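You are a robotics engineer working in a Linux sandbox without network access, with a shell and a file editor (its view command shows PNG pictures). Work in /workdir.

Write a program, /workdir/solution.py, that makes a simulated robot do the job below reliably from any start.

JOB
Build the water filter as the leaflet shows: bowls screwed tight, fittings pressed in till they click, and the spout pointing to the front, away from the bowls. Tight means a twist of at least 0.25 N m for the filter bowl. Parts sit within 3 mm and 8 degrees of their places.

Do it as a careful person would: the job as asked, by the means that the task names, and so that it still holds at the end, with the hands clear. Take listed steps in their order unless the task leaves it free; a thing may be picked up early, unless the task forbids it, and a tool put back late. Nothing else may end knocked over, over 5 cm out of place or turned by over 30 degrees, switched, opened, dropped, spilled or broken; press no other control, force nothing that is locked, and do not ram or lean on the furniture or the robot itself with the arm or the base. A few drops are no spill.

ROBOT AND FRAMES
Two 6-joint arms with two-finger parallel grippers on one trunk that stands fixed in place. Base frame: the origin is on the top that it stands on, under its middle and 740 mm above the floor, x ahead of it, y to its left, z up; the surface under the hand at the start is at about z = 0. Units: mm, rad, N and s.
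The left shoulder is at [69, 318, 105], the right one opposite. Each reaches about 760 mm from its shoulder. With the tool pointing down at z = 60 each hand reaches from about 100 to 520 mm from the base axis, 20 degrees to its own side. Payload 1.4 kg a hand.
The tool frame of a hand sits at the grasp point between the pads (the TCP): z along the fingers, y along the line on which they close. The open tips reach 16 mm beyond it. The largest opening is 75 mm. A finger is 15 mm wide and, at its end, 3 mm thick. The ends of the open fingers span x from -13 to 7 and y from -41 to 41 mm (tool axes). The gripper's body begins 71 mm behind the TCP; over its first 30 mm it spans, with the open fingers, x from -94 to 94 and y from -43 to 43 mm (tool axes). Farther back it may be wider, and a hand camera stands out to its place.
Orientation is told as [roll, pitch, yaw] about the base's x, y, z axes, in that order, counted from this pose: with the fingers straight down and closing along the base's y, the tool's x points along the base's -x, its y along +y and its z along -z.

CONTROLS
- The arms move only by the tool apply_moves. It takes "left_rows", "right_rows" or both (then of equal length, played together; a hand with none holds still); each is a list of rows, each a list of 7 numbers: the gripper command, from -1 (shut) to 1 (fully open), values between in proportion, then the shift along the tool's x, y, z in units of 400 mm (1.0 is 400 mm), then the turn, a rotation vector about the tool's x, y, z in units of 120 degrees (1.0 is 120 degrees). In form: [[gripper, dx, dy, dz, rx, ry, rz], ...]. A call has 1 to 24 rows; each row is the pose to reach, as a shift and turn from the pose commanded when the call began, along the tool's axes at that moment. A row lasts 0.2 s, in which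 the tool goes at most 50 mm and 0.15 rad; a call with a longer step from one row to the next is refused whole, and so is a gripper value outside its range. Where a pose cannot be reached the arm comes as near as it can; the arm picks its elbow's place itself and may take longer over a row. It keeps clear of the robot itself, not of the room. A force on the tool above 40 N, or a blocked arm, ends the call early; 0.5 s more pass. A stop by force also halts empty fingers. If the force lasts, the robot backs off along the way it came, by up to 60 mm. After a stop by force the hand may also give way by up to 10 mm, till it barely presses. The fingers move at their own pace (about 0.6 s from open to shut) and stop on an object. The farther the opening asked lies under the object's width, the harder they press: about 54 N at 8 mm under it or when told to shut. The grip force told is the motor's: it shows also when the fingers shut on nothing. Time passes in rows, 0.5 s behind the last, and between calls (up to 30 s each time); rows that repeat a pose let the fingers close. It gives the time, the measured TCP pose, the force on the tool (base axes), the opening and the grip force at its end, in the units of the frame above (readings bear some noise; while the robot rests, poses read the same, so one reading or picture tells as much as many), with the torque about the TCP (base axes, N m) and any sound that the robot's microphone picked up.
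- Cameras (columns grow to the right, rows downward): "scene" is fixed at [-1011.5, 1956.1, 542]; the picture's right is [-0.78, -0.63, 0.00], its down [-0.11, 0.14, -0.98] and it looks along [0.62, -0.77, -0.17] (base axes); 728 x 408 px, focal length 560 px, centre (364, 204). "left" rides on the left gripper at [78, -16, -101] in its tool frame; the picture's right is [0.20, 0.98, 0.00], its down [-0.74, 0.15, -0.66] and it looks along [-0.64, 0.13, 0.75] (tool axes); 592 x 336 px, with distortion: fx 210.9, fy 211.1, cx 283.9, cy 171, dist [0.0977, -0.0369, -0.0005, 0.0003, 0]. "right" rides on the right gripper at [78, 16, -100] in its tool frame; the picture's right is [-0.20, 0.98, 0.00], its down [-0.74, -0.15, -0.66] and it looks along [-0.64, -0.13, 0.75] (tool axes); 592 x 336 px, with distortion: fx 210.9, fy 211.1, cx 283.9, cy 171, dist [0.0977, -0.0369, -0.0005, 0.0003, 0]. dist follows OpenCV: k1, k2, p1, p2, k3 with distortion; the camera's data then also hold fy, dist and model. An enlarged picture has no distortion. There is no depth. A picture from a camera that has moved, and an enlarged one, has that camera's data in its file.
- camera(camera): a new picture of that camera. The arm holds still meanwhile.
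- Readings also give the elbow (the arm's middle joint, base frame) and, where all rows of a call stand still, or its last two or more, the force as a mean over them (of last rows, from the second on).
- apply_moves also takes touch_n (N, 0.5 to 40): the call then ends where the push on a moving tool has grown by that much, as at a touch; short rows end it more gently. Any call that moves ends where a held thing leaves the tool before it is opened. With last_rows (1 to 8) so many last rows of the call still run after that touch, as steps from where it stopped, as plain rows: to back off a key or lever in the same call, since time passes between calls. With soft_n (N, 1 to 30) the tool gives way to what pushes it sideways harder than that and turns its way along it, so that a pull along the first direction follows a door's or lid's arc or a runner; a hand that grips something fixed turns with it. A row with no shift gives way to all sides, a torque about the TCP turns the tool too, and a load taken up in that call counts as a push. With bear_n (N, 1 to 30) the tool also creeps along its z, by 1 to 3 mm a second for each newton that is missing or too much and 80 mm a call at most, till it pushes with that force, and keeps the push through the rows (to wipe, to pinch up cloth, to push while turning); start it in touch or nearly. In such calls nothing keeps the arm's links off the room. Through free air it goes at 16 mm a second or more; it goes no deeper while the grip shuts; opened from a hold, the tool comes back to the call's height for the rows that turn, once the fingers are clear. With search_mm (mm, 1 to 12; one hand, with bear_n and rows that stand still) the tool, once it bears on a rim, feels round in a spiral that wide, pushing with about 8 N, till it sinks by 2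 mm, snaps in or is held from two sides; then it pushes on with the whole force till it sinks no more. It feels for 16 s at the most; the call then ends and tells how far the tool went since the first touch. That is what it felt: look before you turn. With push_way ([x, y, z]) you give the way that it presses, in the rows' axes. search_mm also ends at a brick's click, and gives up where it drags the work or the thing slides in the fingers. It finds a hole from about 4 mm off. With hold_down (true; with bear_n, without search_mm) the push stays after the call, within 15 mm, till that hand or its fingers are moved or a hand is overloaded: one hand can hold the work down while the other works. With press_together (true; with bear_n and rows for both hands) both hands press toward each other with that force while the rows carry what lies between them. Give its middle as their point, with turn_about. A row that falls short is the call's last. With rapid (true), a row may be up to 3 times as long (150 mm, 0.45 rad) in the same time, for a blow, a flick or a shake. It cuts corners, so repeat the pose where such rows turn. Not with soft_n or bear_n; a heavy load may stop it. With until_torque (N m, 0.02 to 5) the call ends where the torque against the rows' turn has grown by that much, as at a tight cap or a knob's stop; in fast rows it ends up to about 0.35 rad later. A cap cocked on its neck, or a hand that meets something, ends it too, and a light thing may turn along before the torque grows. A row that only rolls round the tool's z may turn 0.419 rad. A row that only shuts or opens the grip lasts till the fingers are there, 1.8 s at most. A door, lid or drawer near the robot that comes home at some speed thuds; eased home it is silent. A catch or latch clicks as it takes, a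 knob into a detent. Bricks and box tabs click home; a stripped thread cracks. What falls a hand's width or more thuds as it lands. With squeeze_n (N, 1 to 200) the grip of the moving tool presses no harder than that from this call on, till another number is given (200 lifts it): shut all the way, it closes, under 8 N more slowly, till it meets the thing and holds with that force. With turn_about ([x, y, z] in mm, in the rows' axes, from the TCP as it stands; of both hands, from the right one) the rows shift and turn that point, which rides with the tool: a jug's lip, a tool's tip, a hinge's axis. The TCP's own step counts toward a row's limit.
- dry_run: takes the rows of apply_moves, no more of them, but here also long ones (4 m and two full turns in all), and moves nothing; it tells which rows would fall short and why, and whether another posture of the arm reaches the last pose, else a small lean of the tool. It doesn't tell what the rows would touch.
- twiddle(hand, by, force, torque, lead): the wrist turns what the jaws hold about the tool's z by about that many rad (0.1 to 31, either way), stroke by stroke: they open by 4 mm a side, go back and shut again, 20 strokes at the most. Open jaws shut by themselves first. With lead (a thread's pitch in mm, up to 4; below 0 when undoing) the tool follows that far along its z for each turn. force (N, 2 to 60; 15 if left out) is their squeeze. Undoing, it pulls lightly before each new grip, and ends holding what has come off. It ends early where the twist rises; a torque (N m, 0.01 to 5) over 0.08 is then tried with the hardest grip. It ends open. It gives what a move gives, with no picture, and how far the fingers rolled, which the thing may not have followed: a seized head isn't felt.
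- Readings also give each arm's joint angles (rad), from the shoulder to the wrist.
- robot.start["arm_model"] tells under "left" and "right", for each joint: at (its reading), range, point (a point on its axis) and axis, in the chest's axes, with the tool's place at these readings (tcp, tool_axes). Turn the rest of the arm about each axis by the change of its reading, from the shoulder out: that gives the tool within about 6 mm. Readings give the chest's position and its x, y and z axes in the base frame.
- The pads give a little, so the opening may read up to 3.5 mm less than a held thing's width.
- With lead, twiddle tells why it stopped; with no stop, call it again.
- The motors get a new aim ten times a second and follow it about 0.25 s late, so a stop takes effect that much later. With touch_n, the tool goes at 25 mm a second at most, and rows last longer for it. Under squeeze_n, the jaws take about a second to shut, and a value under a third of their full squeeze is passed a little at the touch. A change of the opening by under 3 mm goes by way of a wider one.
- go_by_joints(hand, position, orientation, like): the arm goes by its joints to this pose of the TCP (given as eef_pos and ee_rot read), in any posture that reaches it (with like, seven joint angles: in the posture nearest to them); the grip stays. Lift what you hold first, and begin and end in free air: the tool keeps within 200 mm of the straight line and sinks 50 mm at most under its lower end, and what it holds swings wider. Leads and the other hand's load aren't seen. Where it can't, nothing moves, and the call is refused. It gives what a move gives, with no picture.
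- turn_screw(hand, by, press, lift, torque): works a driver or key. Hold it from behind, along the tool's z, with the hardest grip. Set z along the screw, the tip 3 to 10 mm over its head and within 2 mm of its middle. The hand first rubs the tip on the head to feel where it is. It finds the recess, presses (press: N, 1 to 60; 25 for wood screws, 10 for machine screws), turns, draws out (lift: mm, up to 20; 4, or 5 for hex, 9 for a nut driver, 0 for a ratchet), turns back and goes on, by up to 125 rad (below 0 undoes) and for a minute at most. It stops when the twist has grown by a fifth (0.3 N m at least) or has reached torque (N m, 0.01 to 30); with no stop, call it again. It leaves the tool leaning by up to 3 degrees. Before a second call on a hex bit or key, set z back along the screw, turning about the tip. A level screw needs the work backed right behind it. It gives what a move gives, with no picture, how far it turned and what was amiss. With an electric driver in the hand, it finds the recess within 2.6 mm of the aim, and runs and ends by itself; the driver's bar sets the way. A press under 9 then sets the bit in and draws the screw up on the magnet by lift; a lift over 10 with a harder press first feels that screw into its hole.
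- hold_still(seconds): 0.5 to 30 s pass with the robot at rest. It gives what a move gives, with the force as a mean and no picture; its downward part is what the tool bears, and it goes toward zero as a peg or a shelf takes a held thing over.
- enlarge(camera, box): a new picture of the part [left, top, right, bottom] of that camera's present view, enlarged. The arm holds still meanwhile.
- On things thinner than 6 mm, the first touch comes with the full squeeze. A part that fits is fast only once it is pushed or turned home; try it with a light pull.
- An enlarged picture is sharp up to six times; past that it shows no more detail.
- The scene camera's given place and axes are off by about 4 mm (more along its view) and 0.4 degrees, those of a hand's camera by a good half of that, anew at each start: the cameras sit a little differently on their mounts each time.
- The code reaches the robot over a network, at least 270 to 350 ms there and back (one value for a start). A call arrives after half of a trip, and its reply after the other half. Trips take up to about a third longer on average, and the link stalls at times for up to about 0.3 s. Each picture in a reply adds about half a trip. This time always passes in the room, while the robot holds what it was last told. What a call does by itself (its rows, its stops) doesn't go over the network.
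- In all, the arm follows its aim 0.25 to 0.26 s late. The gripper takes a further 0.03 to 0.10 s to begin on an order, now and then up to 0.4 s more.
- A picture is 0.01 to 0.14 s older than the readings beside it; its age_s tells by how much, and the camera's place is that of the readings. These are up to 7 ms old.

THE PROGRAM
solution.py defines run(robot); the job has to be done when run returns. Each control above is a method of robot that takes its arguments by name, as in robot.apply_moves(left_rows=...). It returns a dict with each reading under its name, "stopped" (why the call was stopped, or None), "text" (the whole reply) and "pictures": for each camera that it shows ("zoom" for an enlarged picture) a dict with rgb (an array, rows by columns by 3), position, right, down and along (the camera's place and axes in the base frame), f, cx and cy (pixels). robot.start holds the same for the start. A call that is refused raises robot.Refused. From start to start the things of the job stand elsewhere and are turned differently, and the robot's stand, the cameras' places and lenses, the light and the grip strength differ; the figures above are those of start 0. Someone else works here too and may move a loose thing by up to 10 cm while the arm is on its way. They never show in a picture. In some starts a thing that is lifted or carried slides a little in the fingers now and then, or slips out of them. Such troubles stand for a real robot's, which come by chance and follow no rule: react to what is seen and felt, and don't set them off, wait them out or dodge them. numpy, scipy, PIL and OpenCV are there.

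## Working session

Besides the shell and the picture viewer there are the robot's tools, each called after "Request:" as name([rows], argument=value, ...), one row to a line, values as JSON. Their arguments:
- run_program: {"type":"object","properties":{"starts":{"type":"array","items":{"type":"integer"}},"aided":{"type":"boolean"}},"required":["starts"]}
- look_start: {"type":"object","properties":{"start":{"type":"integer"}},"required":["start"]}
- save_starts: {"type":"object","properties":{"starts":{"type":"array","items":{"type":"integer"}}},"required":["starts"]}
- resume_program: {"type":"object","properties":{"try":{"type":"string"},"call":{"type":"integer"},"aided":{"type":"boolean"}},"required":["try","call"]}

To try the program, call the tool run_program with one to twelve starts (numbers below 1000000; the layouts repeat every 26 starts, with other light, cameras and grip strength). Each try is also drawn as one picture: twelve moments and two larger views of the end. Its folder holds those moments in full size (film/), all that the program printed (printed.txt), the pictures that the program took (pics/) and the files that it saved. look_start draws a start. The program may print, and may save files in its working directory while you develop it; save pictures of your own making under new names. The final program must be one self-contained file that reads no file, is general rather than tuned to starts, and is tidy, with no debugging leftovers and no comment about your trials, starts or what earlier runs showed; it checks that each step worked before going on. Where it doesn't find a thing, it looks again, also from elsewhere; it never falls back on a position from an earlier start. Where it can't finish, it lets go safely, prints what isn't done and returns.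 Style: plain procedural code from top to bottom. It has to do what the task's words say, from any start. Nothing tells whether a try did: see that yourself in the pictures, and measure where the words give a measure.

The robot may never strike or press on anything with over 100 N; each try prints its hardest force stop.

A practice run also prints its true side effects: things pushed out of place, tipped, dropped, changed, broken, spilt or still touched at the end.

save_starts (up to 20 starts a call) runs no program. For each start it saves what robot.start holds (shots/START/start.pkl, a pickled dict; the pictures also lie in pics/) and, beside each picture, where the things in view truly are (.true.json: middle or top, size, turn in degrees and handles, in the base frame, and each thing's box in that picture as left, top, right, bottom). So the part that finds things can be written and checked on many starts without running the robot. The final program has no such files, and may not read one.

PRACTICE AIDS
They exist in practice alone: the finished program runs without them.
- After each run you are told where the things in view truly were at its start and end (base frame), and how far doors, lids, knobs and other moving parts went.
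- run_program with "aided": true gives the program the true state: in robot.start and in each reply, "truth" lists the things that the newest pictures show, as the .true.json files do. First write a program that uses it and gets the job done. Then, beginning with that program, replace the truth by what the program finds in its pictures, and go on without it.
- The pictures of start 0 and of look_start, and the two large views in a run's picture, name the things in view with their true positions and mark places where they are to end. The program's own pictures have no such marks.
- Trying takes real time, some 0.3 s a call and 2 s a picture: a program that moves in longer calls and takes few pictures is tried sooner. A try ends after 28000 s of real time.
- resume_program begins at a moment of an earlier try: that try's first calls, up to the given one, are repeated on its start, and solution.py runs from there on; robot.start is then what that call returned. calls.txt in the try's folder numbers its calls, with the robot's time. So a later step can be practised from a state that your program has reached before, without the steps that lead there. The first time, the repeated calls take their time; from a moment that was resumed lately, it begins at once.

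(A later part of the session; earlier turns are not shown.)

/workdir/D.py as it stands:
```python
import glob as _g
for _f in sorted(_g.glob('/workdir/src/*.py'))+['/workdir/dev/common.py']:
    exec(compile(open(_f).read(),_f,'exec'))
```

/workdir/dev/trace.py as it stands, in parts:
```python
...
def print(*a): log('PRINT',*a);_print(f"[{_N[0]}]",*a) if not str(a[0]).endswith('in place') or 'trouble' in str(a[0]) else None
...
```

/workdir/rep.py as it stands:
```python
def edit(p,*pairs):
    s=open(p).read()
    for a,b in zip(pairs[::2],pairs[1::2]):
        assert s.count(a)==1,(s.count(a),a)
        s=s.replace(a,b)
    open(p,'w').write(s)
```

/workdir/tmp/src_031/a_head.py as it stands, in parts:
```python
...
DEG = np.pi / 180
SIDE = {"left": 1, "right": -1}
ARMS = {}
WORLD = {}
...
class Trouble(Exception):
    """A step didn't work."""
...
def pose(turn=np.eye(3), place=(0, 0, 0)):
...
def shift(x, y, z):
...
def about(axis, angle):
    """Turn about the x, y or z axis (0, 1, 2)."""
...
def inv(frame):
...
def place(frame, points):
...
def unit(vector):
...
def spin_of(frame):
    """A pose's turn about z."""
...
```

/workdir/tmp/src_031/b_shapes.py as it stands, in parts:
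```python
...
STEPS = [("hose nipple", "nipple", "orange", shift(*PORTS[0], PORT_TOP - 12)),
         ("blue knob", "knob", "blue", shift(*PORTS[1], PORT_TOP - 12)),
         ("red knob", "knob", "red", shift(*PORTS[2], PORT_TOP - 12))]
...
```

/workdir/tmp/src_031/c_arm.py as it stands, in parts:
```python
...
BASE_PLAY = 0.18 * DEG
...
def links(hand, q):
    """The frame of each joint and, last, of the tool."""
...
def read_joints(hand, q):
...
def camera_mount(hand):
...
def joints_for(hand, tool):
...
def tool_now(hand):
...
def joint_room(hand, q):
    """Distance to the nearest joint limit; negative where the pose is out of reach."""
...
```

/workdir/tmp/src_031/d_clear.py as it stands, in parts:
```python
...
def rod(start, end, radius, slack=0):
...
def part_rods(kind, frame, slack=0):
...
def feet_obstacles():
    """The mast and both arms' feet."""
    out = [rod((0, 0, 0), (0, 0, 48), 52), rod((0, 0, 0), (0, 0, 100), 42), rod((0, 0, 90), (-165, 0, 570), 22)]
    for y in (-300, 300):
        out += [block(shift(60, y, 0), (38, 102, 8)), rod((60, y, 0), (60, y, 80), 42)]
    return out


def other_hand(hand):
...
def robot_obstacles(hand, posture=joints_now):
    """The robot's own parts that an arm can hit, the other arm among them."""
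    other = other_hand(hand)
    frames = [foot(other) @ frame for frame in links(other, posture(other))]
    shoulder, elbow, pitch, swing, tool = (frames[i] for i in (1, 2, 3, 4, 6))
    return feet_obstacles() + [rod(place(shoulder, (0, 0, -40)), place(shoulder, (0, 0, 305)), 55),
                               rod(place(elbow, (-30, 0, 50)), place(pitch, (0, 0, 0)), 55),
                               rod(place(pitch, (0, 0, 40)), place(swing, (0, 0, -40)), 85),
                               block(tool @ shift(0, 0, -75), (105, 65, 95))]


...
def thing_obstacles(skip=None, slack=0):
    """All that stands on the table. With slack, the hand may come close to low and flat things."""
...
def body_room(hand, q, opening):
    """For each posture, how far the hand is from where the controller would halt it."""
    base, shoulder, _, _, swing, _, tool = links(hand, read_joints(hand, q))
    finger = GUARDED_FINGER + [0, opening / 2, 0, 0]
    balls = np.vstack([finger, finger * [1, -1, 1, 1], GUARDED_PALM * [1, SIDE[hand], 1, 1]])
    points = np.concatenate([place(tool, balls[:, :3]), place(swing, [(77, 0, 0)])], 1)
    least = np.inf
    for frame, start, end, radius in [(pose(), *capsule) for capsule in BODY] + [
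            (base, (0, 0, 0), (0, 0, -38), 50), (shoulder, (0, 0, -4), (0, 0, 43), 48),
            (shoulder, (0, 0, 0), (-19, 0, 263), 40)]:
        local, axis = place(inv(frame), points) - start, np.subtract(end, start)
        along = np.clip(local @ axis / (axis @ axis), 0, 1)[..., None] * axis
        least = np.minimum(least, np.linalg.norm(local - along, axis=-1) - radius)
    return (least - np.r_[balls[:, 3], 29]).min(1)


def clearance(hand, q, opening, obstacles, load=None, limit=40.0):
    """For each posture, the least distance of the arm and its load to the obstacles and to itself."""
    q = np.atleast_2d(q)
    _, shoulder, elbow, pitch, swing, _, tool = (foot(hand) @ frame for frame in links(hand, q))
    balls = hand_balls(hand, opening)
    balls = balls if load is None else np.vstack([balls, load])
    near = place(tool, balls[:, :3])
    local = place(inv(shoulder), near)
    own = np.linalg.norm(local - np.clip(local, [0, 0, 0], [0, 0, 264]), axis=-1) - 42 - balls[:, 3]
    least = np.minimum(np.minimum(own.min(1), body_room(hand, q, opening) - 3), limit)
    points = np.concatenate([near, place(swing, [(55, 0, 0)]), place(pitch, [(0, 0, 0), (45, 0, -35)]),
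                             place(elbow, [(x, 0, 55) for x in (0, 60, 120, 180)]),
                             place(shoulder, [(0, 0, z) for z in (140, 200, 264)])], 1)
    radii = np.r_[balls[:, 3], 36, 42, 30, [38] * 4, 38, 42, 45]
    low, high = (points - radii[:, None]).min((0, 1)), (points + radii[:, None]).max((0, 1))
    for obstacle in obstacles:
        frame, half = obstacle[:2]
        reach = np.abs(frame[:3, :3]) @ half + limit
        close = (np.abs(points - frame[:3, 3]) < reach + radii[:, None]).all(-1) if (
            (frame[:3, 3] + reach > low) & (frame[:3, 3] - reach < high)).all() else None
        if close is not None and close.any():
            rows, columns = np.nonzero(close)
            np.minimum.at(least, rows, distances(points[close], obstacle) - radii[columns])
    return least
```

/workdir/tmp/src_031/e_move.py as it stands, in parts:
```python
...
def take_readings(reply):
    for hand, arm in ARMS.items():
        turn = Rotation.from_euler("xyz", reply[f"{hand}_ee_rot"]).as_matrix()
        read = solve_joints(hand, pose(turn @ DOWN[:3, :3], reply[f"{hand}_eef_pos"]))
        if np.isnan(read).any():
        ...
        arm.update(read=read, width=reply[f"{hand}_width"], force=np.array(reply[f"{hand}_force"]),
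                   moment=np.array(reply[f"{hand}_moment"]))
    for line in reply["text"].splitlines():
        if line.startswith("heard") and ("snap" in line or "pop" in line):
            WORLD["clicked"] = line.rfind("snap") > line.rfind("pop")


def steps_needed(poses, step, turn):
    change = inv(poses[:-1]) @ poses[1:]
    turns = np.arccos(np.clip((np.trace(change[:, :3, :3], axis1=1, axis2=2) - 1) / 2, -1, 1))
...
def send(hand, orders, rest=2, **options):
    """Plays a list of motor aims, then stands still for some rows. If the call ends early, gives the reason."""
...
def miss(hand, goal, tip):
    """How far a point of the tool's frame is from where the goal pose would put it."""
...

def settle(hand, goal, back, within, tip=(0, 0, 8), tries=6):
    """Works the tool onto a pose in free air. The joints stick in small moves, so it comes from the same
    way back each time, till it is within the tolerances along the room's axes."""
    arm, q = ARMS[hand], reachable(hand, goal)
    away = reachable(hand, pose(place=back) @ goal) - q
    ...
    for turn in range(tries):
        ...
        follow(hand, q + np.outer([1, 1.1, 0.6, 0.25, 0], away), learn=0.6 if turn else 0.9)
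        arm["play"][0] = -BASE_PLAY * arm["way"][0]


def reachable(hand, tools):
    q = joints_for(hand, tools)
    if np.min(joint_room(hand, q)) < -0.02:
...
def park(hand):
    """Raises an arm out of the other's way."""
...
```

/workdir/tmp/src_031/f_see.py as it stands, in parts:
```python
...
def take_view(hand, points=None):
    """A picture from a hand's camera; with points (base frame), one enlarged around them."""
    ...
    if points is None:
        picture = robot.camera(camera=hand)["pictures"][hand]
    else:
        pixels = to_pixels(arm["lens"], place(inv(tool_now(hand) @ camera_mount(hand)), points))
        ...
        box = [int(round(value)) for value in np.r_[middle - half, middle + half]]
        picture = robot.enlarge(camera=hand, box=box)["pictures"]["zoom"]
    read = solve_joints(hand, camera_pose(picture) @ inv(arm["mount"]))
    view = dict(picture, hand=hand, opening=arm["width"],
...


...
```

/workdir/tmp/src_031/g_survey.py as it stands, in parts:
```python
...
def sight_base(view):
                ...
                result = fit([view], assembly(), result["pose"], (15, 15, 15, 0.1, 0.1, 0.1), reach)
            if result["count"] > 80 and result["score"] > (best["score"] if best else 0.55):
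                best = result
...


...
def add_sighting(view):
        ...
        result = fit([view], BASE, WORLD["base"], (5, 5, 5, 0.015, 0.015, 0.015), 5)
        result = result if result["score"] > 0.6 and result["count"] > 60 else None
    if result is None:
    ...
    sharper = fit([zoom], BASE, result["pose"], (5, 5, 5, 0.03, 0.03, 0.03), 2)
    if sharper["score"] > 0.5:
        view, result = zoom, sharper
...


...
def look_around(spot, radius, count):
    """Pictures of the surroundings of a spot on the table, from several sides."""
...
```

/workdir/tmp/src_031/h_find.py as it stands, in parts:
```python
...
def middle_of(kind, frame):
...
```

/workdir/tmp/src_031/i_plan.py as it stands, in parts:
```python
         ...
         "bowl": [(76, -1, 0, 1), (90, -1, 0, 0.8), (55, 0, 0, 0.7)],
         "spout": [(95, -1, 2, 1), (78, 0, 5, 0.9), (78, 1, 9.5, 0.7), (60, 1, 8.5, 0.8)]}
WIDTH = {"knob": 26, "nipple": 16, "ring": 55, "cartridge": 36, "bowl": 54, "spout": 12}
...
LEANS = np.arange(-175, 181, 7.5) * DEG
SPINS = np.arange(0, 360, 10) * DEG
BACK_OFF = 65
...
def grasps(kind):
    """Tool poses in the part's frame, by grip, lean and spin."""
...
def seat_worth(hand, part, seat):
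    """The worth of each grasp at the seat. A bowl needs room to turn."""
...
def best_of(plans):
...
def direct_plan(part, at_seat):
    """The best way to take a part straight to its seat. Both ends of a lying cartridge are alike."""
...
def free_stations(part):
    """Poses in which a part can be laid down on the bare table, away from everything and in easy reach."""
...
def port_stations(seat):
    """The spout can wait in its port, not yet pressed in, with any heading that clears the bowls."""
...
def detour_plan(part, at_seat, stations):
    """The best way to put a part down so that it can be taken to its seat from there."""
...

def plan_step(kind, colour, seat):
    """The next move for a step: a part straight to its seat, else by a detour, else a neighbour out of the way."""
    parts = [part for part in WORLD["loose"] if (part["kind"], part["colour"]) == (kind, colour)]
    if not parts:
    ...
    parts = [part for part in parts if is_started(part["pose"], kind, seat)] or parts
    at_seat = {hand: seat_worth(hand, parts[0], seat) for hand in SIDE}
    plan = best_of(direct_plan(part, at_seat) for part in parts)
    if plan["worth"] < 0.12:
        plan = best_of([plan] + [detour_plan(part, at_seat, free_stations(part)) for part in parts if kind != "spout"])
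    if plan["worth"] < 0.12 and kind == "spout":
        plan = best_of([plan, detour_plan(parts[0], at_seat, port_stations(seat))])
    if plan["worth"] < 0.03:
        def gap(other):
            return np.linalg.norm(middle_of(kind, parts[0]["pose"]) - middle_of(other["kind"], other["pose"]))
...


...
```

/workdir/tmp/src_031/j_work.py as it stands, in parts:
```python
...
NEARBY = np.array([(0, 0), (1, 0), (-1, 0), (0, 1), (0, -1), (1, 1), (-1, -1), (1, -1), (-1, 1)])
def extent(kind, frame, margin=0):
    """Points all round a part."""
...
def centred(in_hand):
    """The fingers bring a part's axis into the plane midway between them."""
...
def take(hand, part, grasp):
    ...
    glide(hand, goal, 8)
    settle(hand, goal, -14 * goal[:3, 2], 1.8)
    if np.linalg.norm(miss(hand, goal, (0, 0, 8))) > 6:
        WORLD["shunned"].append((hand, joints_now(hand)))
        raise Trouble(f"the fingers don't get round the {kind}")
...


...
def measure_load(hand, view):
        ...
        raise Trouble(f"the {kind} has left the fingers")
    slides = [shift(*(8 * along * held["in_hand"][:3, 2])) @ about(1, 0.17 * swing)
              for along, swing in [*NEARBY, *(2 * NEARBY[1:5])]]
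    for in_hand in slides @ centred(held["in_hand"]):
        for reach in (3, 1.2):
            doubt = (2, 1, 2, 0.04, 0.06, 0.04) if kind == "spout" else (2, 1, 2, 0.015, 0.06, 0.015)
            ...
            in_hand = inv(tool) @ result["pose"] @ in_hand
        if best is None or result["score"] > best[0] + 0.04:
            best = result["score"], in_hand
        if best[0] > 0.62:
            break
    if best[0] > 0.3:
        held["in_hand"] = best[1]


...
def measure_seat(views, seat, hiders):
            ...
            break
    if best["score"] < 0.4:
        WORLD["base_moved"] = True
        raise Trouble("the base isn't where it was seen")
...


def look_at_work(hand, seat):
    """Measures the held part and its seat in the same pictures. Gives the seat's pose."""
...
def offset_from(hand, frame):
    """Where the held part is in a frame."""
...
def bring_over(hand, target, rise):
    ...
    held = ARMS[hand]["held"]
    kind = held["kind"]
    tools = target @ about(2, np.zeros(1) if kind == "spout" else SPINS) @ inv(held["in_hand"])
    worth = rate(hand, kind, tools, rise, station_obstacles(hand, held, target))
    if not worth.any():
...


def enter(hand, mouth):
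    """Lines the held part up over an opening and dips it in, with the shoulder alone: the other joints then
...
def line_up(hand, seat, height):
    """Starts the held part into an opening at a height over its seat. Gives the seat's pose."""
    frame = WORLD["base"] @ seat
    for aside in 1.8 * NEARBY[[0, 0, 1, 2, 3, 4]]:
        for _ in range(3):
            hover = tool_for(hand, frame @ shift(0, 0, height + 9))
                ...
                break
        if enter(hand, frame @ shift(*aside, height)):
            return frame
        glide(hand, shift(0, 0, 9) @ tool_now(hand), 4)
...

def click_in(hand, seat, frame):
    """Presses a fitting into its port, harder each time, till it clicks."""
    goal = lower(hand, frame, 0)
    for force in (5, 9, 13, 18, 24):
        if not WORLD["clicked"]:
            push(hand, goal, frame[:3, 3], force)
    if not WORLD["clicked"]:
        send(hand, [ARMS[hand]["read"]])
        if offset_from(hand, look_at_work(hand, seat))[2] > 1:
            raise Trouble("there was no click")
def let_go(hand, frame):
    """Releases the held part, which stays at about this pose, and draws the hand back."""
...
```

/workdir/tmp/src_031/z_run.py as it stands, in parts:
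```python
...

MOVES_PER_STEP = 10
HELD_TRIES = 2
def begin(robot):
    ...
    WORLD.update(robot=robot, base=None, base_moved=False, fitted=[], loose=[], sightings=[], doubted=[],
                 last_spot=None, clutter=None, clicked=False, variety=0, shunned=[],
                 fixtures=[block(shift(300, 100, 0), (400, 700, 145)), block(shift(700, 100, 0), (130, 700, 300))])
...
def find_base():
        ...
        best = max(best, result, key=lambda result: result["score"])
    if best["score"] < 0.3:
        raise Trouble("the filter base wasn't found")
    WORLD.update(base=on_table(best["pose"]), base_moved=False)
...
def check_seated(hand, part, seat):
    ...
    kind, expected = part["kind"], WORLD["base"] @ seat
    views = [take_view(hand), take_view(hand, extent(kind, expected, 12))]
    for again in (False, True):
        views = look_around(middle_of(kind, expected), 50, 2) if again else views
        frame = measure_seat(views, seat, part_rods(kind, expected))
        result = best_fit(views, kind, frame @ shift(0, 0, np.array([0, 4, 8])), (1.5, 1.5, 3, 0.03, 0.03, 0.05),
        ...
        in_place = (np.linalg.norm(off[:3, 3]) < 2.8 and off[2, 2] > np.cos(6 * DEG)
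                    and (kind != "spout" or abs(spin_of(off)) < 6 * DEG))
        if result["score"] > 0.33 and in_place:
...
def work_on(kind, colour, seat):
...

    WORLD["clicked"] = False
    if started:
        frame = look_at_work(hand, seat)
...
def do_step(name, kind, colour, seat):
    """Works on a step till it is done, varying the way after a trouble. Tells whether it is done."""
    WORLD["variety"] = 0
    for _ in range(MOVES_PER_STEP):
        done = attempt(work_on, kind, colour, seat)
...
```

```bash
cd /workdir && python3 - <<'E'
from rep import edit
edit('src/d_clear.py',
'''    base, shoulder, _, _, swing, _, tool = links(hand, read_joints(hand, q))
''','''    base, shoulder, elbow, pitch, swing, _, tool = links(hand, read_joints(hand, q))
''',
'''    points = np.concatenate([place(tool, balls[:, :3]), place(swing, [(77, 0, 0)])], 1)
''','''    points = np.concatenate([place(tool, balls[:, :3]), place(swing, [(77, 0, 0)]), place(pitch, [(0, 0, 0)]),
                             place(elbow, [(120, 0, 55), (180, 0, 55)])], 1)
''',
'np.r_[balls[:, 3], 29]).min(1)','np.r_[balls[:, 3], 29, 50, 42, 42]).min(1)',
'body_room(hand, q, opening) - 3)','body_room(hand, q, opening) - 8)')
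edit('src/e_move.py',
'''                   moment=np.array(reply[f"{hand}_moment"]))
    for line in reply["text"].splitlines():
''','''                   moment=np.array(reply[f"{hand}_moment"]))
    listen(reply)


def listen(reply):
    """Notes whether the fitting in work has snapped in, or has come out again."""
    for line in reply["text"].splitlines():
''',
'''def settle(hand, goal, back, within, tip=(0, 0, 8), tries=6):
    """Works the tool onto a pose in free air. The joints stick in small moves, so it comes from the same
    way back each time, till it is within the tolerances along the room's axes."""
''','''def settle(hand, goal, back, within, tip=(0, 0, 8), tries=6, most=np.inf):
    """Works the tool onto a pose in free air. The joints stick in small moves, so it comes from the same
    way back each time, till it is within the tolerances along the room's axes or meets the force most."""
''',
'''        arm["play"][0] = -BASE_PLAY * arm["way"][0]
''','''        arm["play"][0] = -BASE_PLAY * arm["way"][0]
        if arm["force"] @ unit(back) > most:
            send(hand, [arm["read"]])
            return
''')
edit('src/f_see.py',
'''        picture = robot.camera(camera=hand)["pictures"][hand]
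''','''        reply = robot.camera(camera=hand)
''',
'''        picture = robot.enlarge(camera=hand, box=box)["pictures"]["zoom"]
''','''        reply = robot.enlarge(camera=hand, box=box)
    listen(reply)
    picture = reply["pictures"][hand if points is None else "zoom"]
''')
edit('src/g_survey.py',
'if best else 0.55)','if best else 0.36)',
'result["score"] > 0.6 and result["count"] > 60','result["score"] > 0.42 and result["count"] > 60',
'sharper["score"] > 0.5:','sharper["score"] > 0.45:')
edit('src/i_plan.py','(60, 1, 8.5, 0.8)','(60, 1, 9.5, 0.8)')
edit('src/j_work.py',
'''    settle(hand, goal, -14 * goal[:3, 2], 1.8)
    if np.linalg.norm(miss(hand, goal, (0, 0, 8))) > 6:
''','''    settle(hand, goal, -14 * goal[:3, 2], 1.8, most=9)
    if np.linalg.norm(miss(hand, goal, (0, 0, 8))) > 7:
''',
'''    slides = [shift(*(8 * along * held["in_hand"][:3, 2])) @ about(1, 0.17 * swing)
              for along, swing in [*NEARBY, *(2 * NEARBY[1:5])]]
    for in_hand in slides @ centred(held["in_hand"]):
''','''    slides = [shift(*(along * held["in_hand"][:3, 2])) @ about(1, swing)
              for along, swing in [*(NEARBY[:5] * (1.5, 0.13)), *(NEARBY[1:] * (8, 0.2)), *(NEARBY[1:5] * (16, 0.35))]]
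    for number, in_hand in enumerate(slides @ centred(held["in_hand"])):
''',
'''        if best is None or result["score"] > best[0] + 0.04:
            best = result["score"], in_hand
        if best[0] > 0.62:
            break
''','''        if best is None or result["score"] > best[0] + (0.02 if number < 5 else 0.04):
            best = result["score"], in_hand
        if number >= 4 and best[0] > 0.62:
            break
''',
'''    if best["score"] < 0.4:
        WORLD["base_moved"]''','''    if best["score"] < 0.3:
        WORLD["base_moved"]''',
'''    kind = held["kind"]
    tools = target @''','''    kind = held["kind"]
    park(other_hand(hand))
    tools = target @''',
'''    for aside in 1.8 * NEARBY[[0, 0, 1, 2, 3, 4]]:
''','''    for towards, across in ((0, 0), (0, 0), (2.2, 0), (-2.2, 0), (0, 1.8), (0, -1.8), (4.4, 0), (-4.4, 0)):
''',
'''        if enter(hand, frame @ shift(*aside, height)):
''','''        x, y, _ = (inv(frame) @ tool_now(hand) @ camera_mount(hand))[:3, 3]
        if enter(hand, frame @ pose(place=place(about(2, np.arctan2(y, x)), (towards, across, height)))):
''',
'''    """Starts the held part into an opening at a height over its seat. Gives the seat's pose."""
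''','''    """Starts the held part into an opening at a height over its seat, and gives the seat's pose. If it
    doesn't go in, it is tried to the sides, most of all along the line of sight, where pictures tell least."""
''',
'''def click_in(hand, seat, frame):
    """Presses a fitting into its port, harder each time, till it clicks."""
''','''def press_in(hand, frame):
    """Presses a fitting into its port, harder each time, till it clicks."""
''',
'''    if not WORLD["clicked"]:
        send(hand, [ARMS[hand]["read"]])
        if offset_from(hand, look_at_work(hand, seat))[2] > 1:
            raise Trouble("there was no click")
''','')
edit('src/z_run.py',
'MOVES_PER_STEP = 10','MOVES_PER_STEP = 16',
'''    WORLD["clicked"] = False
    if started:''','''    if started:''',
'''        click_in(hand, seat, frame)
    part = let_go(hand, frame)
''','''        press_in(hand, frame)
        if not WORLD["clicked"] and (started or offset_from(hand, frame)[2] > 3):
            raise Trouble(f"the {kind} doesn't go home")
    part = let_go(hand, frame)
    if kind in ("nipple", "knob", "spout") and not WORLD["clicked"]:
        raise Trouble(f"the {kind} hasn't clicked")
''',
'''    WORLD["variety"] = 0
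    for _ in range(MOVES''','''    WORLD.update(variety=0, clicked=False)
    for _ in range(MOVES''',
'''    views = [take_view(hand), take_view(hand, extent(kind, expected, 12))]
    for again in (False, True):
        views = look_around(middle_of(kind, expected), 50, 2) if again else views
''','''    for from_above in (True,) if kind == "spout" else (False, True):
        views = (look_around(middle_of(kind, expected), 50, 2) if from_above
                 else [take_view(hand), take_view(hand, extent(kind, expected, 12))])
''',
'abs(spin_of(off)) < 6 * DEG','abs(spin_of(off)) < 5 * DEG')
E
./build.sh dev/trace.py && time python3 t3.py 0 1 2 3 4 9 12 14 22 25
```

```text
0 14s ni0.74l12 kn0.28l17 kn0.82l19 ri0.66l12 ri0.66l12 ri0.66l12 ca0.82l19 ca0.82l19 ca0.82l19 bo0.55l35 bo0.38l35 bo0.36l35 sp0.28l39->(396,181,0) sp0.74l27
1 8s ni0.74l12 kn0.82l19 kn0.82l19 ri0.66l12 ri0.66l19 ri0.54l19 ca0.81l27 ca0.81l27 ca0.78l27 bo0.55l42 bo0.26l42 bo0.46r65 sp0.72r27
2 7s ni0.70r27 kn0.81l19 kn0.82l19 ri0.66l19 ri0.66l19 ri0.66l12 ca0.81l27 ca0.81l27 ca0.81l27 bo0.40r50 bo0.51l42 bo0.45l57 sp0.76l27
3 17s ni0.73l12 kn0.82l19 kn0.71r27 ri0.66l12 ri0.66l12 ri0.40l12 ca0.82l19 ca0.82l19 ca0.81r27 bo0.54l50 bo0.42r50 bo0.56r50 sp0.10r70->(278,-57,0) sp0.65r35
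4 14s ri0.17l4->(120,525,0) ri0.17l2->(195,465,0) niFAIL kn0.82r19 kn0.82l19 ri0.66l12 ri0.27l12 ri0.27l4 ca0.81l27 ca0.82l19 ca0.82l19 bo0.58r42 bo0.52l42 bo0.54l42 sp0.76l27
9 20s ni0.74l12 kn0.82l19 kn0.82l19 ri0.66l12 ri0.66l12 ri0.66l19 ca0.81l27 ca0.82l19 ca0.81l27 bo0.57l50 bo0.38r57 bo0.58r42 sp0.22r70->(320,-53,0) sp0.63r35
12 17s ni0.62l42 kn0.72r42 kn0.81r27 ri0.66l19 ri0.66l19 ri0.66l19 ca0.81l27 ca0.80l27 ca0.81l27 bo0.55l42 bo0.30l42 bo0.53r72 sp0.21l72->(313,37,0) sp0.62l42
14 14s ni0.74l12 kn0.17l130->(169,597,90) kn0.34l65 kn0.82l19 ri0.66l12 ri0.66l12 ri0.66l12 ca0.82l19 ca0.82l19 ca0.80l27 bo0.55l42 bo0.36l35 bo0.40r72 sp0.30r42
22 9s ni0.70l27 kn0.82l19 kn0.66l50 ri0.66l19 ri0.66l12 ri0.64l27 ca0.81l27 ca0.81l27 ca0.81l27 bo0.52r50 bo0.42l35 bo0.36l42 sp0.76l27
25 26s ni0.42l12 kn0.13l25 bo0.42r35->(135,75,0) kn0.34l42 ri0.66l12 ri0.66l12 ri0.60l12 ca0.81l27 ca0.81l27 ca0.81l27 bo0.53l42 bo0.33l42 bo0.34l35 sp0.31r42->(296,171,0) sp0.50l42
real	2m25.269s
user	2m17.119s
sys	0m3.630s
```

```bash
cd /workdir && python3 - <<'E'
from rep import edit
edit('src/d_clear.py',
'''    least = np.minimum(np.minimum(own.min(1), body_room(hand, q, opening) - 8), limit)
''','''    guarded = body_room(hand, q, opening)
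    least = np.minimum(np.minimum(own.min(1), np.maximum(0.55 * guarded - 0.8, guarded - 16)), limit)
''')
E
python3 t3.py 4 3 25; python3 - <<'E'
from D import *
d=pickle.load(open(f'tmp/stock4.pkl','rb'))
for p in d['loose']: print(p['kind'],p['colour'],p['pose'][:3,3].round())
E
```

```text
4 14s ri0.17l4->(120,525,0) ri0.17l2->(195,465,0) niFAIL kn0.82r19 kn0.82l19 ri0.66l12 ri0.27l12 ri0.27l4 ca0.81l27 ca0.82l19 ca0.82l19 bo0.58r42 bo0.52l42 bo0.54l42 sp0.76l27
3 19s ni0.73l12 kn0.82l19 kn0.66r27 ri0.66l12 ri0.63l12 ri0.42l12 ca0.82l19 ca0.82l19 ca0.81r27 bo0.54l50 bo0.42r50 bo0.56r50 sp0.10r70->(278,-57,0) sp0.65r35
25 25s ni0.44l12 kn0.13l25 bo0.42r35->(135,75,0) kn0.34l42 ri0.66l12 ri0.66l12 ri0.60l12 ca0.81l27 ca0.81l27 ca0.81l27 bo0.53l42 bo0.33l42 bo0.34l35 sp0.31r42->(296,171,0) sp0.50l42
bowl blue [ 261. -192.    0.]
bowl blue [ 363. -168.   -1.]
bowl blue [ 445. -161.   -1.]
cartridge white [484. 318.  -1.]
cartridge black [327. 330.  -1.]
cartridge orange [424. 306.  -0.]
ring red [213. 297.  21.]
ring red [216. 211.  22.]
ring red [218. 125.  22.]
knob blue [132. 108.   1.]
knob red [269. -19.   0.]
nipple orange [135. 273.  -0.]
spout chrome [ 177. -108.    7.]
```

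```bash
cd /workdir && python3 - <<'E'
from rep import edit
edit('src/d_clear.py',
'''    base, shoulder, elbow, pitch, swing, _, tool = links(hand, read_joints(hand, q))
''','''    base, shoulder, _, _, swing, _, tool = links(hand, read_joints(hand, q))
''',
'''    points = np.concatenate([place(tool, balls[:, :3]), place(swing, [(77, 0, 0)]), place(pitch, [(0, 0, 0)]),
                             place(elbow, [(120, 0, 55), (180, 0, 55)])], 1)
''','''    points = np.concatenate([place(tool, balls[:, :3]), place(swing, [(77, 0, 0)])], 1)
''',
'np.r_[balls[:, 3], 29, 50, 42, 42]).min(1)','np.r_[balls[:, 3], 29]).min(1)',
'rod((0, 0, 90), (-165, 0, 570), 22)]','rod((0, 0, 90), (-170, 0, 570), 32)]')
E
python3 t3.py 4 3 25; cp src/d_clear.py tmp/d_new.py; cp tmp/src_031/d_clear.py src/; python3 t3.py 4; cp tmp/d_new.py src/d_clear.py
```

```text
4 14s ri0.17l4->(120,525,0) ri0.17l2->(195,465,0) niFAIL kn0.82r19 kn0.82l19 ri0.66l12 ri0.27l12 ri0.27l4 ca0.81l27 ca0.82l19 ca0.82l19 bo0.58r42 bo0.52l42 bo0.54l42 sp0.76l27
3 20s ni0.73l12 kn0.82l19 kn0.66r27 ri0.66l12 ri0.63l12 ri0.42l12 ca0.82l19 ca0.82l19 ca0.81r27 bo0.54l50 bo0.42r50 bo0.56r50 sp0.10r70->(278,-57,0) sp0.65r35
25 26s ni0.44l12 kn0.13l25 bo0.42r35->(135,75,0) kn0.34l42 ri0.66l12 ri0.66l12 ri0.60l12 ca0.81l27 ca0.81l27 ca0.81l27 bo0.53l42 bo0.33l42 bo0.34l35 sp0.31r42->(296,171,0) sp0.50l42
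4 14s ri0.17l4->(120,525,0) ri0.17l2->(195,465,0) niFAIL kn0.82r19 kn0.82l19 ri0.66l12 ri0.27l12 ri0.27l4 ca0.81l27 ca0.82l19 ca0.82l19 bo0.58r42 bo0.52l42 bo0.54l42 sp0.76l27
```

```bash
cd /workdir && grep "^PLAN\|^LOOSE" runs/031_start30/trace.txt | cut -c1-420 | head -5; cat > t23.py <<'E'
from D import *
def first_state(run):
    path=min(glob.glob(f'/workdir/runs/{run}/state_*.pkl'),key=lambda f:int(f.split('_')[-1][:-4]))
    d=pickle.load(open(path,'rb'));ARMS.update(d['arms']);WORLD.update(d['world'])
def plan_all(k,steps=STEPS):
    o=[];t=time.time()
    for name,kind,colour,seat in steps:
        for n in range(5):
            try: p=plan_step(kind,colour,seat)
            except Trouble as e: o.append(kind[:2]+'FAIL');break
            g=p['grasp'];txt='%s%.2f%s%d'%(p['part']['kind'][:2],p['worth'],p['hand'][0],np.arccos(-g[2,2])/DEG)
            if p['station'] is None: o.append(txt);WORLD['loose']=[q for q in WORLD['loose'] if q is not p['part']];break
            o.append(txt+'->(%d,%d,%d)'%(*middle_of(p['part']['kind'],p['station'])[:2],np.arccos(p['station'][2,2])/DEG));p['part']['pose']=p['station']
        WORLD['fitted'].append(dict(kind=kind,seat=seat))
    print(k,'%.0fs'%(time.time()-t),*o,flush=True)
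if __name__=='__main__':
    for run in sys.argv[1:]:
        first_state(run);plan_all(run)
E
python3 t23.py 031_start30; python3 - <<'E'
import json
for t in json.load(open('/workdir/shots/4/pics/000_scene.true.json')): print(t['name'],t.get('centre'),t.get('size'),t.get('yaw'))
E
```

```text
LOOSE bowl/blu(360,-167,53|0)0.24 bowl/blu(258,-190,53|0)0.23 bowl/blu(443,-160,55|0)0.21 cart/whi(492,317,42|0)0.18 cart/bla(334,333,40|1)0.14 cart/ora(432,307,41|1)0.15 ring/red(218,212,25|0)0.25 ring/red(219,127,24|0)0.23 ring/red(215,295,25|0)0.19 knob/blu(135,112,18|0)0.22 knob/red(269,-16,16|0)0.27 nipp/ora(138,279,21|0)0.07 spou/chr(182,-130,55|0)0.19 BASE [384.9, 57.9, 0.0, 0.0, 0.0, 90.1]
PLAN nipple orange nipple 0.03 left lean 32 z 41 from [138.9 279.7  -1.2] station None
PLAN knob blue knob 0.82 left lean 20 z 28 from [135.1 112.3   1.9] station None
PLAN knob red knob 0.82 left lean 20 z 28 from [269.3 -16.5   0.2] station None
PLAN ring red ring 0.66 left lean 13 z 13 from [218.5 212.4  23.4] station None
031_start30 16s ni0.03l32 kn0.82l19 kn0.82l19 ri0.66l12 ri0.66l12 ri0.66l12 ca0.81l19 ca0.82l19 ca0.82l19 bo0.58r42 bo0.53l35 bo0.54l42 sp0.76l27Traceback (most recent call last):
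  File "<stdin>", line 2, in <module>
TypeError: string indices must be integers, not 'str'
```

```bash
cd /workdir && python3 - <<'E'
import json
d=json.load(open('/workdir/shots/4/pics/000_scene.true.json'))
for t in d['things']: print(t['name'],t.get('centre'),t.get('size'),t.get('yaw'))
E
grep -n "look_at_part left nipple" -B6 -A12 runs/031_start30/trace.txt | grep -v "    fit" | cut -c1-180 | head -40; ls runs/031_start30/film
```

```text
filter base [382.0, 57.0, 36.0] [310.0, 120.0, 72.0] 91.0
seal ring [213.0, 298.0, 23.0] [55.0, 55.0, 5.0] 91.0
sediment cartridge [484.0, 317.0, 43.0] [36.0, 36.0, 85.0] -90.0
seal ring [215.0, 212.0, 23.0] [55.0, 55.0, 5.0] 91.0
carbon cartridge [328.0, 329.0, 43.0] [36.0, 36.0, 85.0] -29.0
seal ring [217.0, 126.0, 23.0] [55.0, 55.0, 5.0] 91.0
ceramic cartridge [425.0, 306.0, 43.0] [36.0, 36.0, 85.0] -108.0
filter bowl [257.0, -192.0, 54.0] [55.0, 55.0, 107.0] 87.0
filter bowl [360.0, -169.0, 54.0] [55.0, 55.0, 107.0] 83.0
filter bowl [442.0, -162.0, 54.0] [55.0, 55.0, 107.0] 87.0
hose nipple [135.0, 275.0, 23.0] [21.0, 21.0, 46.0] -27.0
red knob [267.0, -19.0, 17.0] [26.0, 26.0, 33.0] 117.0
spout [180.0, -130.0, 73.0] [27.0, 72.0, 131.0] 12.0
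glass peg [404.0, -260.0, 60.0] [17.0, 17.0, 106.0] 91.0
corner post [360.0, -260.0, 50.0] [16.0, 16.0, 85.0] 90.0
glass peg [448.0, -260.0, 60.0] [17.0, 17.0, 106.0] 90.0
106-travel right
107-  #75 t=195 apply r n=24 p=[280.9, -558.4, 370.9] F=[0.7, -0.1, -2.0] M=[0.12, 0.01, -0.02] w=74.9 g=0.1
108-  #76 t=196 apply r n=1 p=[280.8, -558.4, 371.1] F=[1.1, 0.7, -1.2] M=[0.13, 0.02, 0.0] w=74.9 g=0.0
109-take left nipple
110-travel left 33
111-  #77 t=201 apply l n=20 p=[175.0, 301.2, 85.4] F=[0.7, 0.4, 1.3] M=[0.03, -0.07, -0.07] w=32.4 g=0.0
112:look_at_part left nipple 5
113-  #78 enlarge {'camera': 'left', 'box': [211, 63, 359, 147]}
116-BEST nipple 0.87 247 [-8.7, -4.1, 2.7, -0.5, 1.1, -1.1]
117-  #79 t=203 apply l n=5 p=[151.9, 289.6, 62.6] F=[2.0, 3.3, 0.3] M=[-0.04, 0.08, -0.08] w=32.4 g=0.0
118:look_at_part left nipple 2
119-  #80 enlarge {'camera': 'left', 'box': [208, 82, 356, 166]}
122-BEST nipple 0.92 261 [0.0, 0.3, 0.6, 0.1, 0.3, 0.1]
123-  #81 t=206 apply l n=7 p=[136.8, 281.7, 34.6] F=[-0.5, 1.9, 0.7] M=[0.0, 0.04, -0.09] w=32.4 g=0.1
124-settle left 1.8
125-  #82 t=208 apply l n=4 p=[136.7, 281.5, 34.6] F=[-0.6, 1.4, 2.6] M=[0.01, 0.02, -0.08] w=14.4 g=57.5
126-lift left
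127-  #83 t=210 apply l n=6 p=[138.1, 282.3, 63.9] F=[0.2, 0.4, -2.1] M=[0.0, -0.07, -0.04] w=14.4 g=57.0
128-  #84 enlarge {'camera': 'left', 'box': [208, 105, 356, 189]}
129-measure_load left None
00_0s.png
01_39s.png
02_96s.png
03_141s.png
04_260s.png
05_361s.png
06_558s.png
07_778s.png
08_963s.png
09_1131s.png
10_1399s.png
11_1635s.png
```

View /workdir/tmp/w4.png

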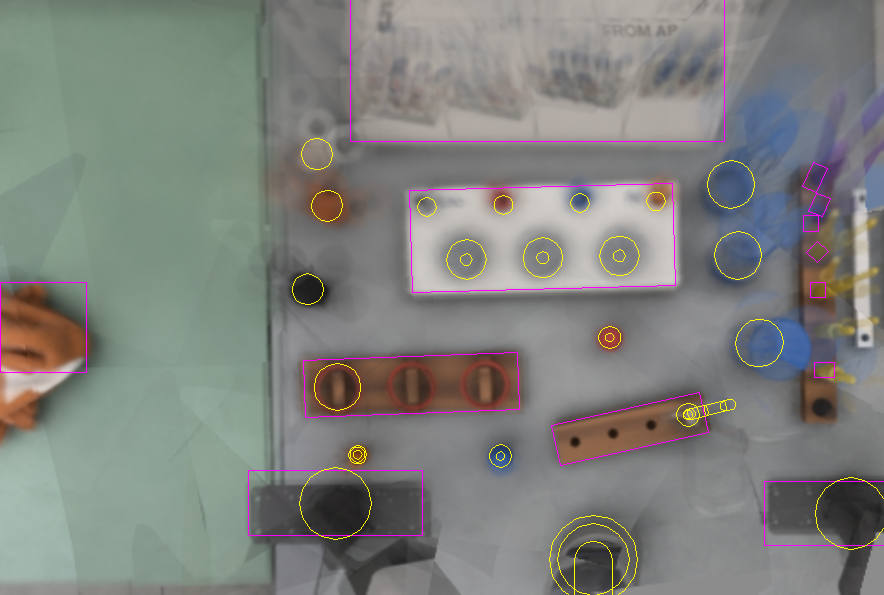

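```bash
cd /workdir && cat > t24.py <<'E'
from D import *
import collections
d=pickle.load(open(f'tmp/stock4.pkl','rb'));ARMS.update(d.pop('arms'));WORLD.update(d,fitted=[],variety=0,shunned=[])
part=[p for p in WORLD['loose'] if p['kind']=='nipple'][0];kind='nipple'
for hand in SIDE:
    T=(part['pose']@grasps(kind));flat=T.reshape(-1,4,4);idx=np.array(list(np.ndindex(T.shape[:3])))
    path=[flat@shift(0,0,-BACK_OFF*s) for s in(0,.25,.6,1)]+[shift(0,0,25*s)@flat for s in(.5,1)]
    q=joints_for(hand,np.array(path));room=joint_room(hand,q).min(0)
    ok=np.nonzero((flat[:,2,2]<-0.2)&(room>0.0)&(np.abs(q-q[0]).max((0,2))<0.9))[0]
    groups={'things':thing_obstacles(part,7),'feet':feet_obstacles(),'other':robot_obstacles(hand,parked)[len(feet_obstacles()):],'self':part_rods(kind,part['pose'],5),'none':[]}
    import builtins
    br=globals()['body_room'];res={}
    res['body']=np.min([br(hand,w[ok],33) for w in q],0)
    g=clearance.__globals__;g['body_room']=lambda h,q,o:np.full(len(q),99.)
    for k,obs in groups.items(): res[k]=np.min([clearance(hand,w[ok],33,obs) for w in q],0)
    g['body_room']=br
    tot=np.min(list(res.values()),0)
    print(hand,len(ok))
    for i in np.argsort(-tot)[:12]:
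        a=idx[ok[i]];print(' grip',a[0],'lean',round(LEANS[a[1]]/DEG),'spin',round(SPINS[a[2]]/DEG),'room %.2f'%room[ok[i]],{k:round(v[i]) for k,v in res.items()},(q[0,ok[i]]/DEG).round())
E
python3 t24.py
```

```text
left 566
 grip 1 lean -32 spin 20 room 0.07 {'body': 6, 'things': 1, 'feet': 1, 'other': 1, 'self': 1, 'none': 1} [  6.   1. 139.  73.  -8.  11.]
 grip 0 lean -32 spin 20 room 0.08 {'body': 4, 'things': 0, 'feet': 0, 'other': 0, 'self': 0, 'none': 0} [  6.   0. 140.  73.  -8.  12.]
 grip 1 lean -32 spin 30 room 0.07 {'body': 3, 'things': -2, 'feet': -2, 'other': -2, 'self': -2, 'none': -2} [ 13.  -1. 141.  73.  -9.  14.]
 grip 1 lean -25 spin 20 room 0.09 {'body': 3, 'things': -2, 'feet': -2, 'other': -2, 'self': -2, 'none': -2} [  5.  -8. 142.  72.  -7.  14.]
 grip 1 lean -40 spin 40 room 0.07 {'body': 2, 'things': -2, 'feet': -2, 'other': -2, 'self': -2, 'none': -2} [ 22.   7. 140.  73. -12.  14.]
 grip 0 lean -25 spin 20 room 0.09 {'body': 1, 'things': -3, 'feet': -3, 'other': -3, 'self': -3, 'none': -3} [  5.  -8. 143.  72.  -7.  14.]
 grip 0 lean -32 spin 30 room 0.08 {'body': 1, 'things': -4, 'feet': -4, 'other': -4, 'self': -4, 'none': -4} [ 13.  -1. 142.  72.  -9.  14.]
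 grip 0 lean -40 spin 40 room 0.07 {'body': -1, 'things': -4, 'feet': -4, 'other': -4, 'self': -4, 'none': -4} [ 22.   6. 141.  73. -12.  14.]
 grip 1 lean -32 spin 10 room 0.07 {'body': 2, 'things': -4, 'feet': -4, 'other': -4, 'self': -4, 'none': -4} [ -1.   2. 138.  73.  -6.   9.]
 grip 1 lean -55 spin 60 room 0.06 {'body': -5, 'things': -4, 'feet': -4, 'other': -4, 'self': -4, 'none': -4} [ 40.  21. 141.  73. -16.  12.]
 grip 0 lean -32 spin 10 room 0.07 {'body': 0, 'things': -5, 'feet': -5, 'other': -5, 'self': -5, 'none': -5} [ -1.   2. 139.  73.  -6.   9.]
 grip 1 lean -25 spin 10 room 0.09 {'body': -3, 'things': -6, 'feet': -6, 'other': -6, 'self': -6, 'none': -6} [ -2.  -7. 141.  72.  -6.  10.]
right 162
 grip 1 lean 58 spin 140 room 0.49 {'body': 18, 'things': 1, 'feet': 27, 'other': 2, 'self': 13, 'none': 40} [70. 54. 56. 41. 53. 55.]
 grip 0 lean 58 spin 140 room 0.50 {'body': 16, 'things': 0, 'feet': 25, 'other': 0, 'self': 12, 'none': 40} [71. 55. 56. 40. 53. 55.]
 grip 1 lean 50 spin 140 room 0.24 {'body': 17, 'things': 9, 'feet': 27, 'other': -1, 'self': 13, 'none': 40} [72. 58. 45. 53. 46. 57.]
 grip 1 lean 58 spin 110 room 0.95 {'body': 11, 'things': -1, 'feet': 20, 'other': -2, 'self': 13, 'none': 40} [75. 38. 91. -0. 30. 20.]
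 grip 0 lean 50 spin 140 room 0.25 {'body': 15, 'things': 7, 'feet': 25, 'other': -3, 'self': 12, 'none': 40} [72. 59. 45. 53. 46. 57.]
 grip 0 lean 58 spin 110 room 0.95 {'body': 10, 'things': -1, 'feet': 18, 'other': -4, 'self': 12, 'none': 40} [75. 38. 90. -0. 29. 20.]
 grip 1 lean -40 spin 320 room 0.03 {'body': 22, 'things': -5, 'feet': 26, 'other': 4, 'self': 13, 'none': 40} [  68.   58.   53.   54.   38. -113.]
 grip 0 lean 65 spin 110 room 0.88 {'body': 10, 'things': -5, 'feet': 18, 'other': -3, 'self': 13, 'none': 40} [ 74.  37.  98. -15.  33.  16.]
 grip 1 lean 50 spin 130 room 0.60 {'body': 14, 'things': 2, 'feet': 24, 'other': -6, 'self': 13, 'none': 40} [73. 49. 62. 35. 41. 44.]
 grip 1 lean 65 spin 110 room 0.87 {'body': 11, 'things': -6, 'feet': 20, 'other': -2, 'self': 13, 'none': 40} [ 74.  37.  99. -15.  33.  16.]
 grip 0 lean -40 spin 320 room 0.02 {'body': 19, 'things': -6, 'feet': 23, 'other': 2, 'self': 13, 'none': 40} [  68.   59.   53.   54.   38. -113.]
 grip 0 lean 50 spin 130 room 0.60 {'body': 13, 'things': 0, 'feet': 22, 'other': -8, 'self': 12, 'none': 40} [73. 50. 62. 35. 40. 44.]
```

```bash
cd /workdir && python3 - <<'E'
from rep import edit
edit('src/d_clear.py',
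'''    return feet_obstacles() + [rod(place(shoulder, (0, 0, -40)), place(shoulder, (0, 0, 305)), 55),
''','''    return feet_obstacles() + [rod(place(shoulder, (0, 0, -40)), place(shoulder, (0, 0, 305)), 55, WORLD["leeway"]),
''',
'''    guarded = body_room(hand, q, opening)
    least = np.minimum(np.minimum(own.min(1), np.maximum(0.55 * guarded - 0.8, guarded - 16)), limit)
''','''    guarded = body_room(hand, q, opening) + WORLD["leeway"]
    least = np.minimum(np.minimum(own.min(1) + WORLD["leeway"], np.maximum(0.55 * guarded - 0.8, guarded - 16)), limit)
''')
edit('src/i_plan.py',
'''def plan_step(kind, colour, seat):
    """The next move for a step: a part straight to its seat, else by a detour, else a neighbour out of the way."""
''','''def own_plan(parts, seat):
    """The best way to take one of some like parts straight to a seat or, if that is poor, by a detour."""
    at_seat = {hand: seat_worth(hand, parts[0], seat) for hand in SIDE}
    plan = best_of(direct_plan(part, at_seat) for part in parts)
    for part in parts if plan["worth"] < 0.12 else ():
        stations = port_stations(seat) if part["kind"] == "spout" else free_stations(part)
        plan = best_of([plan, detour_plan(part, at_seat, stations)])
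    return plan


def plan_step(kind, colour, seat):
    """The next move for a step. Where there is no fair one, the arm may come nearer to the robot's own body,
    which the controller guards in any case; failing that, a neighbour of the part is put out of the way."""
''',
'''    at_seat = {hand: seat_worth(hand, parts[0], seat) for hand in SIDE}
    plan = best_of(direct_plan(part, at_seat) for part in parts)
    if plan["worth"] < 0.12:
        plan = best_of([plan] + [detour_plan(part, at_seat, free_stations(part)) for part in parts if kind != "spout"])
    if plan["worth"] < 0.12 and kind == "spout":
        plan = best_of([plan, detour_plan(parts[0], at_seat, port_stations(seat))])
    if plan["worth"] < 0.03:
''','''    for leeway in (0, 4, 9):
        WORLD["leeway"] = leeway
        plan = own_plan(parts, seat)
        if plan["worth"] > 0.025:
            break
    else:
''')
edit('src/z_run.py','variety=0, shunned=[],','variety=0, leeway=0, shunned=[],',
'WORLD.update(variety=0, clicked=False)','WORLD.update(variety=0, leeway=0, clicked=False)')
edit('t3.py','variety=0,','variety=0,leeway=0,')
edit('t23.py',"WORLD.update(d['world'])","WORLD.update(d['world'],leeway=0)")
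E
python3 t3.py 4 25; python3 t23.py 031_start51 031_start30; sed -n '/^def own_plan/,/^def is_started/p' src/i_plan.py
```

```text
4 11s ni0.13r50 kn0.82r19 kn0.82l19 ri0.66l12 ri0.66l12 ri0.66l12 ca0.81l27 ca0.82l19 ca0.82l19 bo0.58r42 bo0.52l42 bo0.54l42 sp0.76l27
25 27s ni0.44l12 kn0.13l25 bo0.42r35->(135,75,0) kn0.34l42 ri0.66l12 ri0.66l12 ri0.60l12 ca0.81l27 ca0.81l27 ca0.81l27 bo0.53l42 bo0.33l42 bo0.34l35 sp0.31r42->(296,171,0) sp0.50l42
031_start51 32s ni0.38l12 kn0.12r57->(130,-57,90) kn0.19r65 bo0.42l27->(135,-60,0) kn0.36l42 ri0.66l12 ri0.66l12 ri0.65l12 ca0.81l27 ca0.81l27 ca0.81l27 bo0.52l42 bo0.32l42 bo0.34l35 sp0.31r42->(297,172,0) sp0.49l42
031_start30 16s ni0.03l32 kn0.82l19 kn0.82l19 ri0.66l12 ri0.66l12 ri0.66l12 ca0.81l19 ca0.82l19 ca0.82l19 bo0.58r42 bo0.53l35 bo0.54l42 sp0.76l27
def own_plan(parts, seat):
    """The best way to take one of some like parts straight to a seat or, if that is poor, by a detour."""
    at_seat = {hand: seat_worth(hand, parts[0], seat) for hand in SIDE}
    plan = best_of(direct_plan(part, at_seat) for part in parts)
    for part in parts if plan["worth"] < 0.12 else ():
        stations = port_stations(seat) if part["kind"] == "spout" else free_stations(part)
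        plan = best_of([plan, detour_plan(part, at_seat, stations)])
    return plan


def plan_step(kind, colour, seat):
    """The next move for a step. Where there is no fair one, the arm may come nearer to the robot's own body,
    which the controller guards in any case; failing that, a neighbour of the part is put out of the way."""
    parts = [part for part in WORLD["loose"] if (part["kind"], part["colour"]) == (kind, colour)]
    if not parts:
        raise Trouble(f"no {colour} {kind} was found")
    parts = [part for part in parts if is_started(part["pose"], kind, seat)] or parts
    for leeway in (0, 4, 9):
        WORLD["leeway"] = leeway
        plan = own_plan(parts, seat)
        if plan["worth"] > 0.025:
            break
    else:
        def gap(other):
            return np.linalg.norm(middle_of(kind, parts[0]["pose"]) - middle_of(other["kind"], other["pose"]))
        for other in sorted((other for other in WORLD["loose"] if 0 < gap(other) < 150), key=gap):
            aside = detour_plan(other, dict.fromkeys(SIDE, np.ones(grasps(other["kind"]).shape[:3])), free_stations(other))
            if aside["worth"] > 0.05:
                return aside
    if plan["worth"] == 0:
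        raise Trouble(f"there is no way to take the {kind}")
    return plan


def is_started(frame, kind, seat):
```

```bash
cd /workdir && python3 - <<'E'
from rep import edit
edit('src/i_plan.py',
'''def own_plan(parts, seat):
    """The best way to take one of some like parts straight to a seat or, if that is poor, by a detour."""
    at_seat''','''def own_plan(parts, seat, leeway):
    """The best way to take one of some like parts straight to a seat or, if that is poor, by a detour.
    The arm may come nearer than usual to the robot's own body by the leeway; the controller guards that."""
    WORLD["leeway"] = leeway
    at_seat''',
'''        plan = best_of([plan, detour_plan(part, at_seat, stations)])
    return plan
''','''        detour = detour_plan(part, at_seat, stations)
        plan = best_of([plan, dict(detour, worth=0.7 * detour["worth"])])
    WORLD["leeway"] = 0
    return plan
''',
'''    """The next move for a step. Where there is no fair one, the arm may come nearer to the robot's own body,
    which the controller guards in any case; failing that, a neighbour of the part is put out of the way."""
''','''    """The next move for a step: with its own part if there is a fair one, else a neighbour out of the way."""
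''',
'''        WORLD["leeway"] = leeway
        plan = own_plan(parts, seat)
        if plan["worth"] > 0.025:
            break
    else:
        def gap(other):
            return np.linalg.norm(middle_of(kind, parts[0]["pose"]) - middle_of(other["kind"], other["pose"]))
        for other in sorted((other for other in WORLD["loose"] if 0 < gap(other) < 150), key=gap):
            aside = detour_plan(other, dict.fromkeys(SIDE, np.ones(grasps(other["kind"]).shape[:3])), free_stations(other))
            if aside["worth"] > 0.05:
                return aside
''','''        plan = own_plan(parts, seat, leeway)
        if plan["worth"] > 0.025:
            return plan

    def gap(other):
        return np.linalg.norm(middle_of(kind, parts[0]["pose"]) - middle_of(other["kind"], other["pose"]))
    for other in sorted((other for other in WORLD["loose"] if 0 < gap(other) < 150), key=gap):
        anyhow = dict.fromkeys(SIDE, np.ones(grasps(other["kind"]).shape[:3]))
        aside = detour_plan(other, anyhow, free_stations(other))
        if aside["worth"] > 0.05:
            return aside
''')
edit('src/z_run.py','WORLD.update(variety=0, leeway=0, clicked=False)','WORLD.update(variety=0, clicked=False)')
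E
python3 t3.py 4 25 3 14; python3 t23.py 031_start51; nproc; ls shots | tr '\n' ' '
```

```text
4 12s ni0.13r50 kn0.82r19 kn0.82l19 ri0.66l12 ri0.66l12 ri0.66l12 ca0.81l27 ca0.82l19 ca0.82l19 bo0.58r42 bo0.52l42 bo0.54l42 sp0.76l27
25 26s ni0.44l12 kn0.13l25 bo0.42r35->(135,75,0) kn0.34l42 ri0.66l12 ri0.66l12 ri0.60l12 ca0.81l27 ca0.81l27 ca0.81l27 bo0.53l42 bo0.33l42 bo0.34l35 sp0.22r42->(296,171,0) sp0.50l42
3 19s ni0.73l12 kn0.82l19 kn0.66r27 ri0.66l12 ri0.63l12 ri0.42l12 ca0.82l19 ca0.82l19 ca0.81r27 bo0.54l50 bo0.42r50 bo0.56r50 sp0.07r70->(278,-57,0) sp0.65r35
14 14s ni0.74l12 kn0.12l130->(169,597,90) kn0.34l65 kn0.82l19 ri0.66l12 ri0.66l12 ri0.66l12 ca0.82l19 ca0.82l19 ca0.80l27 bo0.55l42 bo0.36l35 bo0.40r72 sp0.30r42
031_start51 31s ni0.38l12 kn0.11l25 bo0.42l27->(135,-60,0) kn0.36l42 ri0.66l12 ri0.66l12 ri0.65l12 ca0.81l27 ca0.81l27 ca0.81l27 bo0.52l42 bo0.32l42 bo0.34l35 sp0.21r42->(297,172,0) sp0.49l42
2
0 1 10 1000 1001 1002 1004 1005 1006 1008 1009 1010 1011 1012 1013 1014 1015 1016 1017 1018 1019 1020 11 12 13 14 15 16 17 18 2 20 21 22 23 24 25 26 27 3 4 5 6 7 8 9 
```

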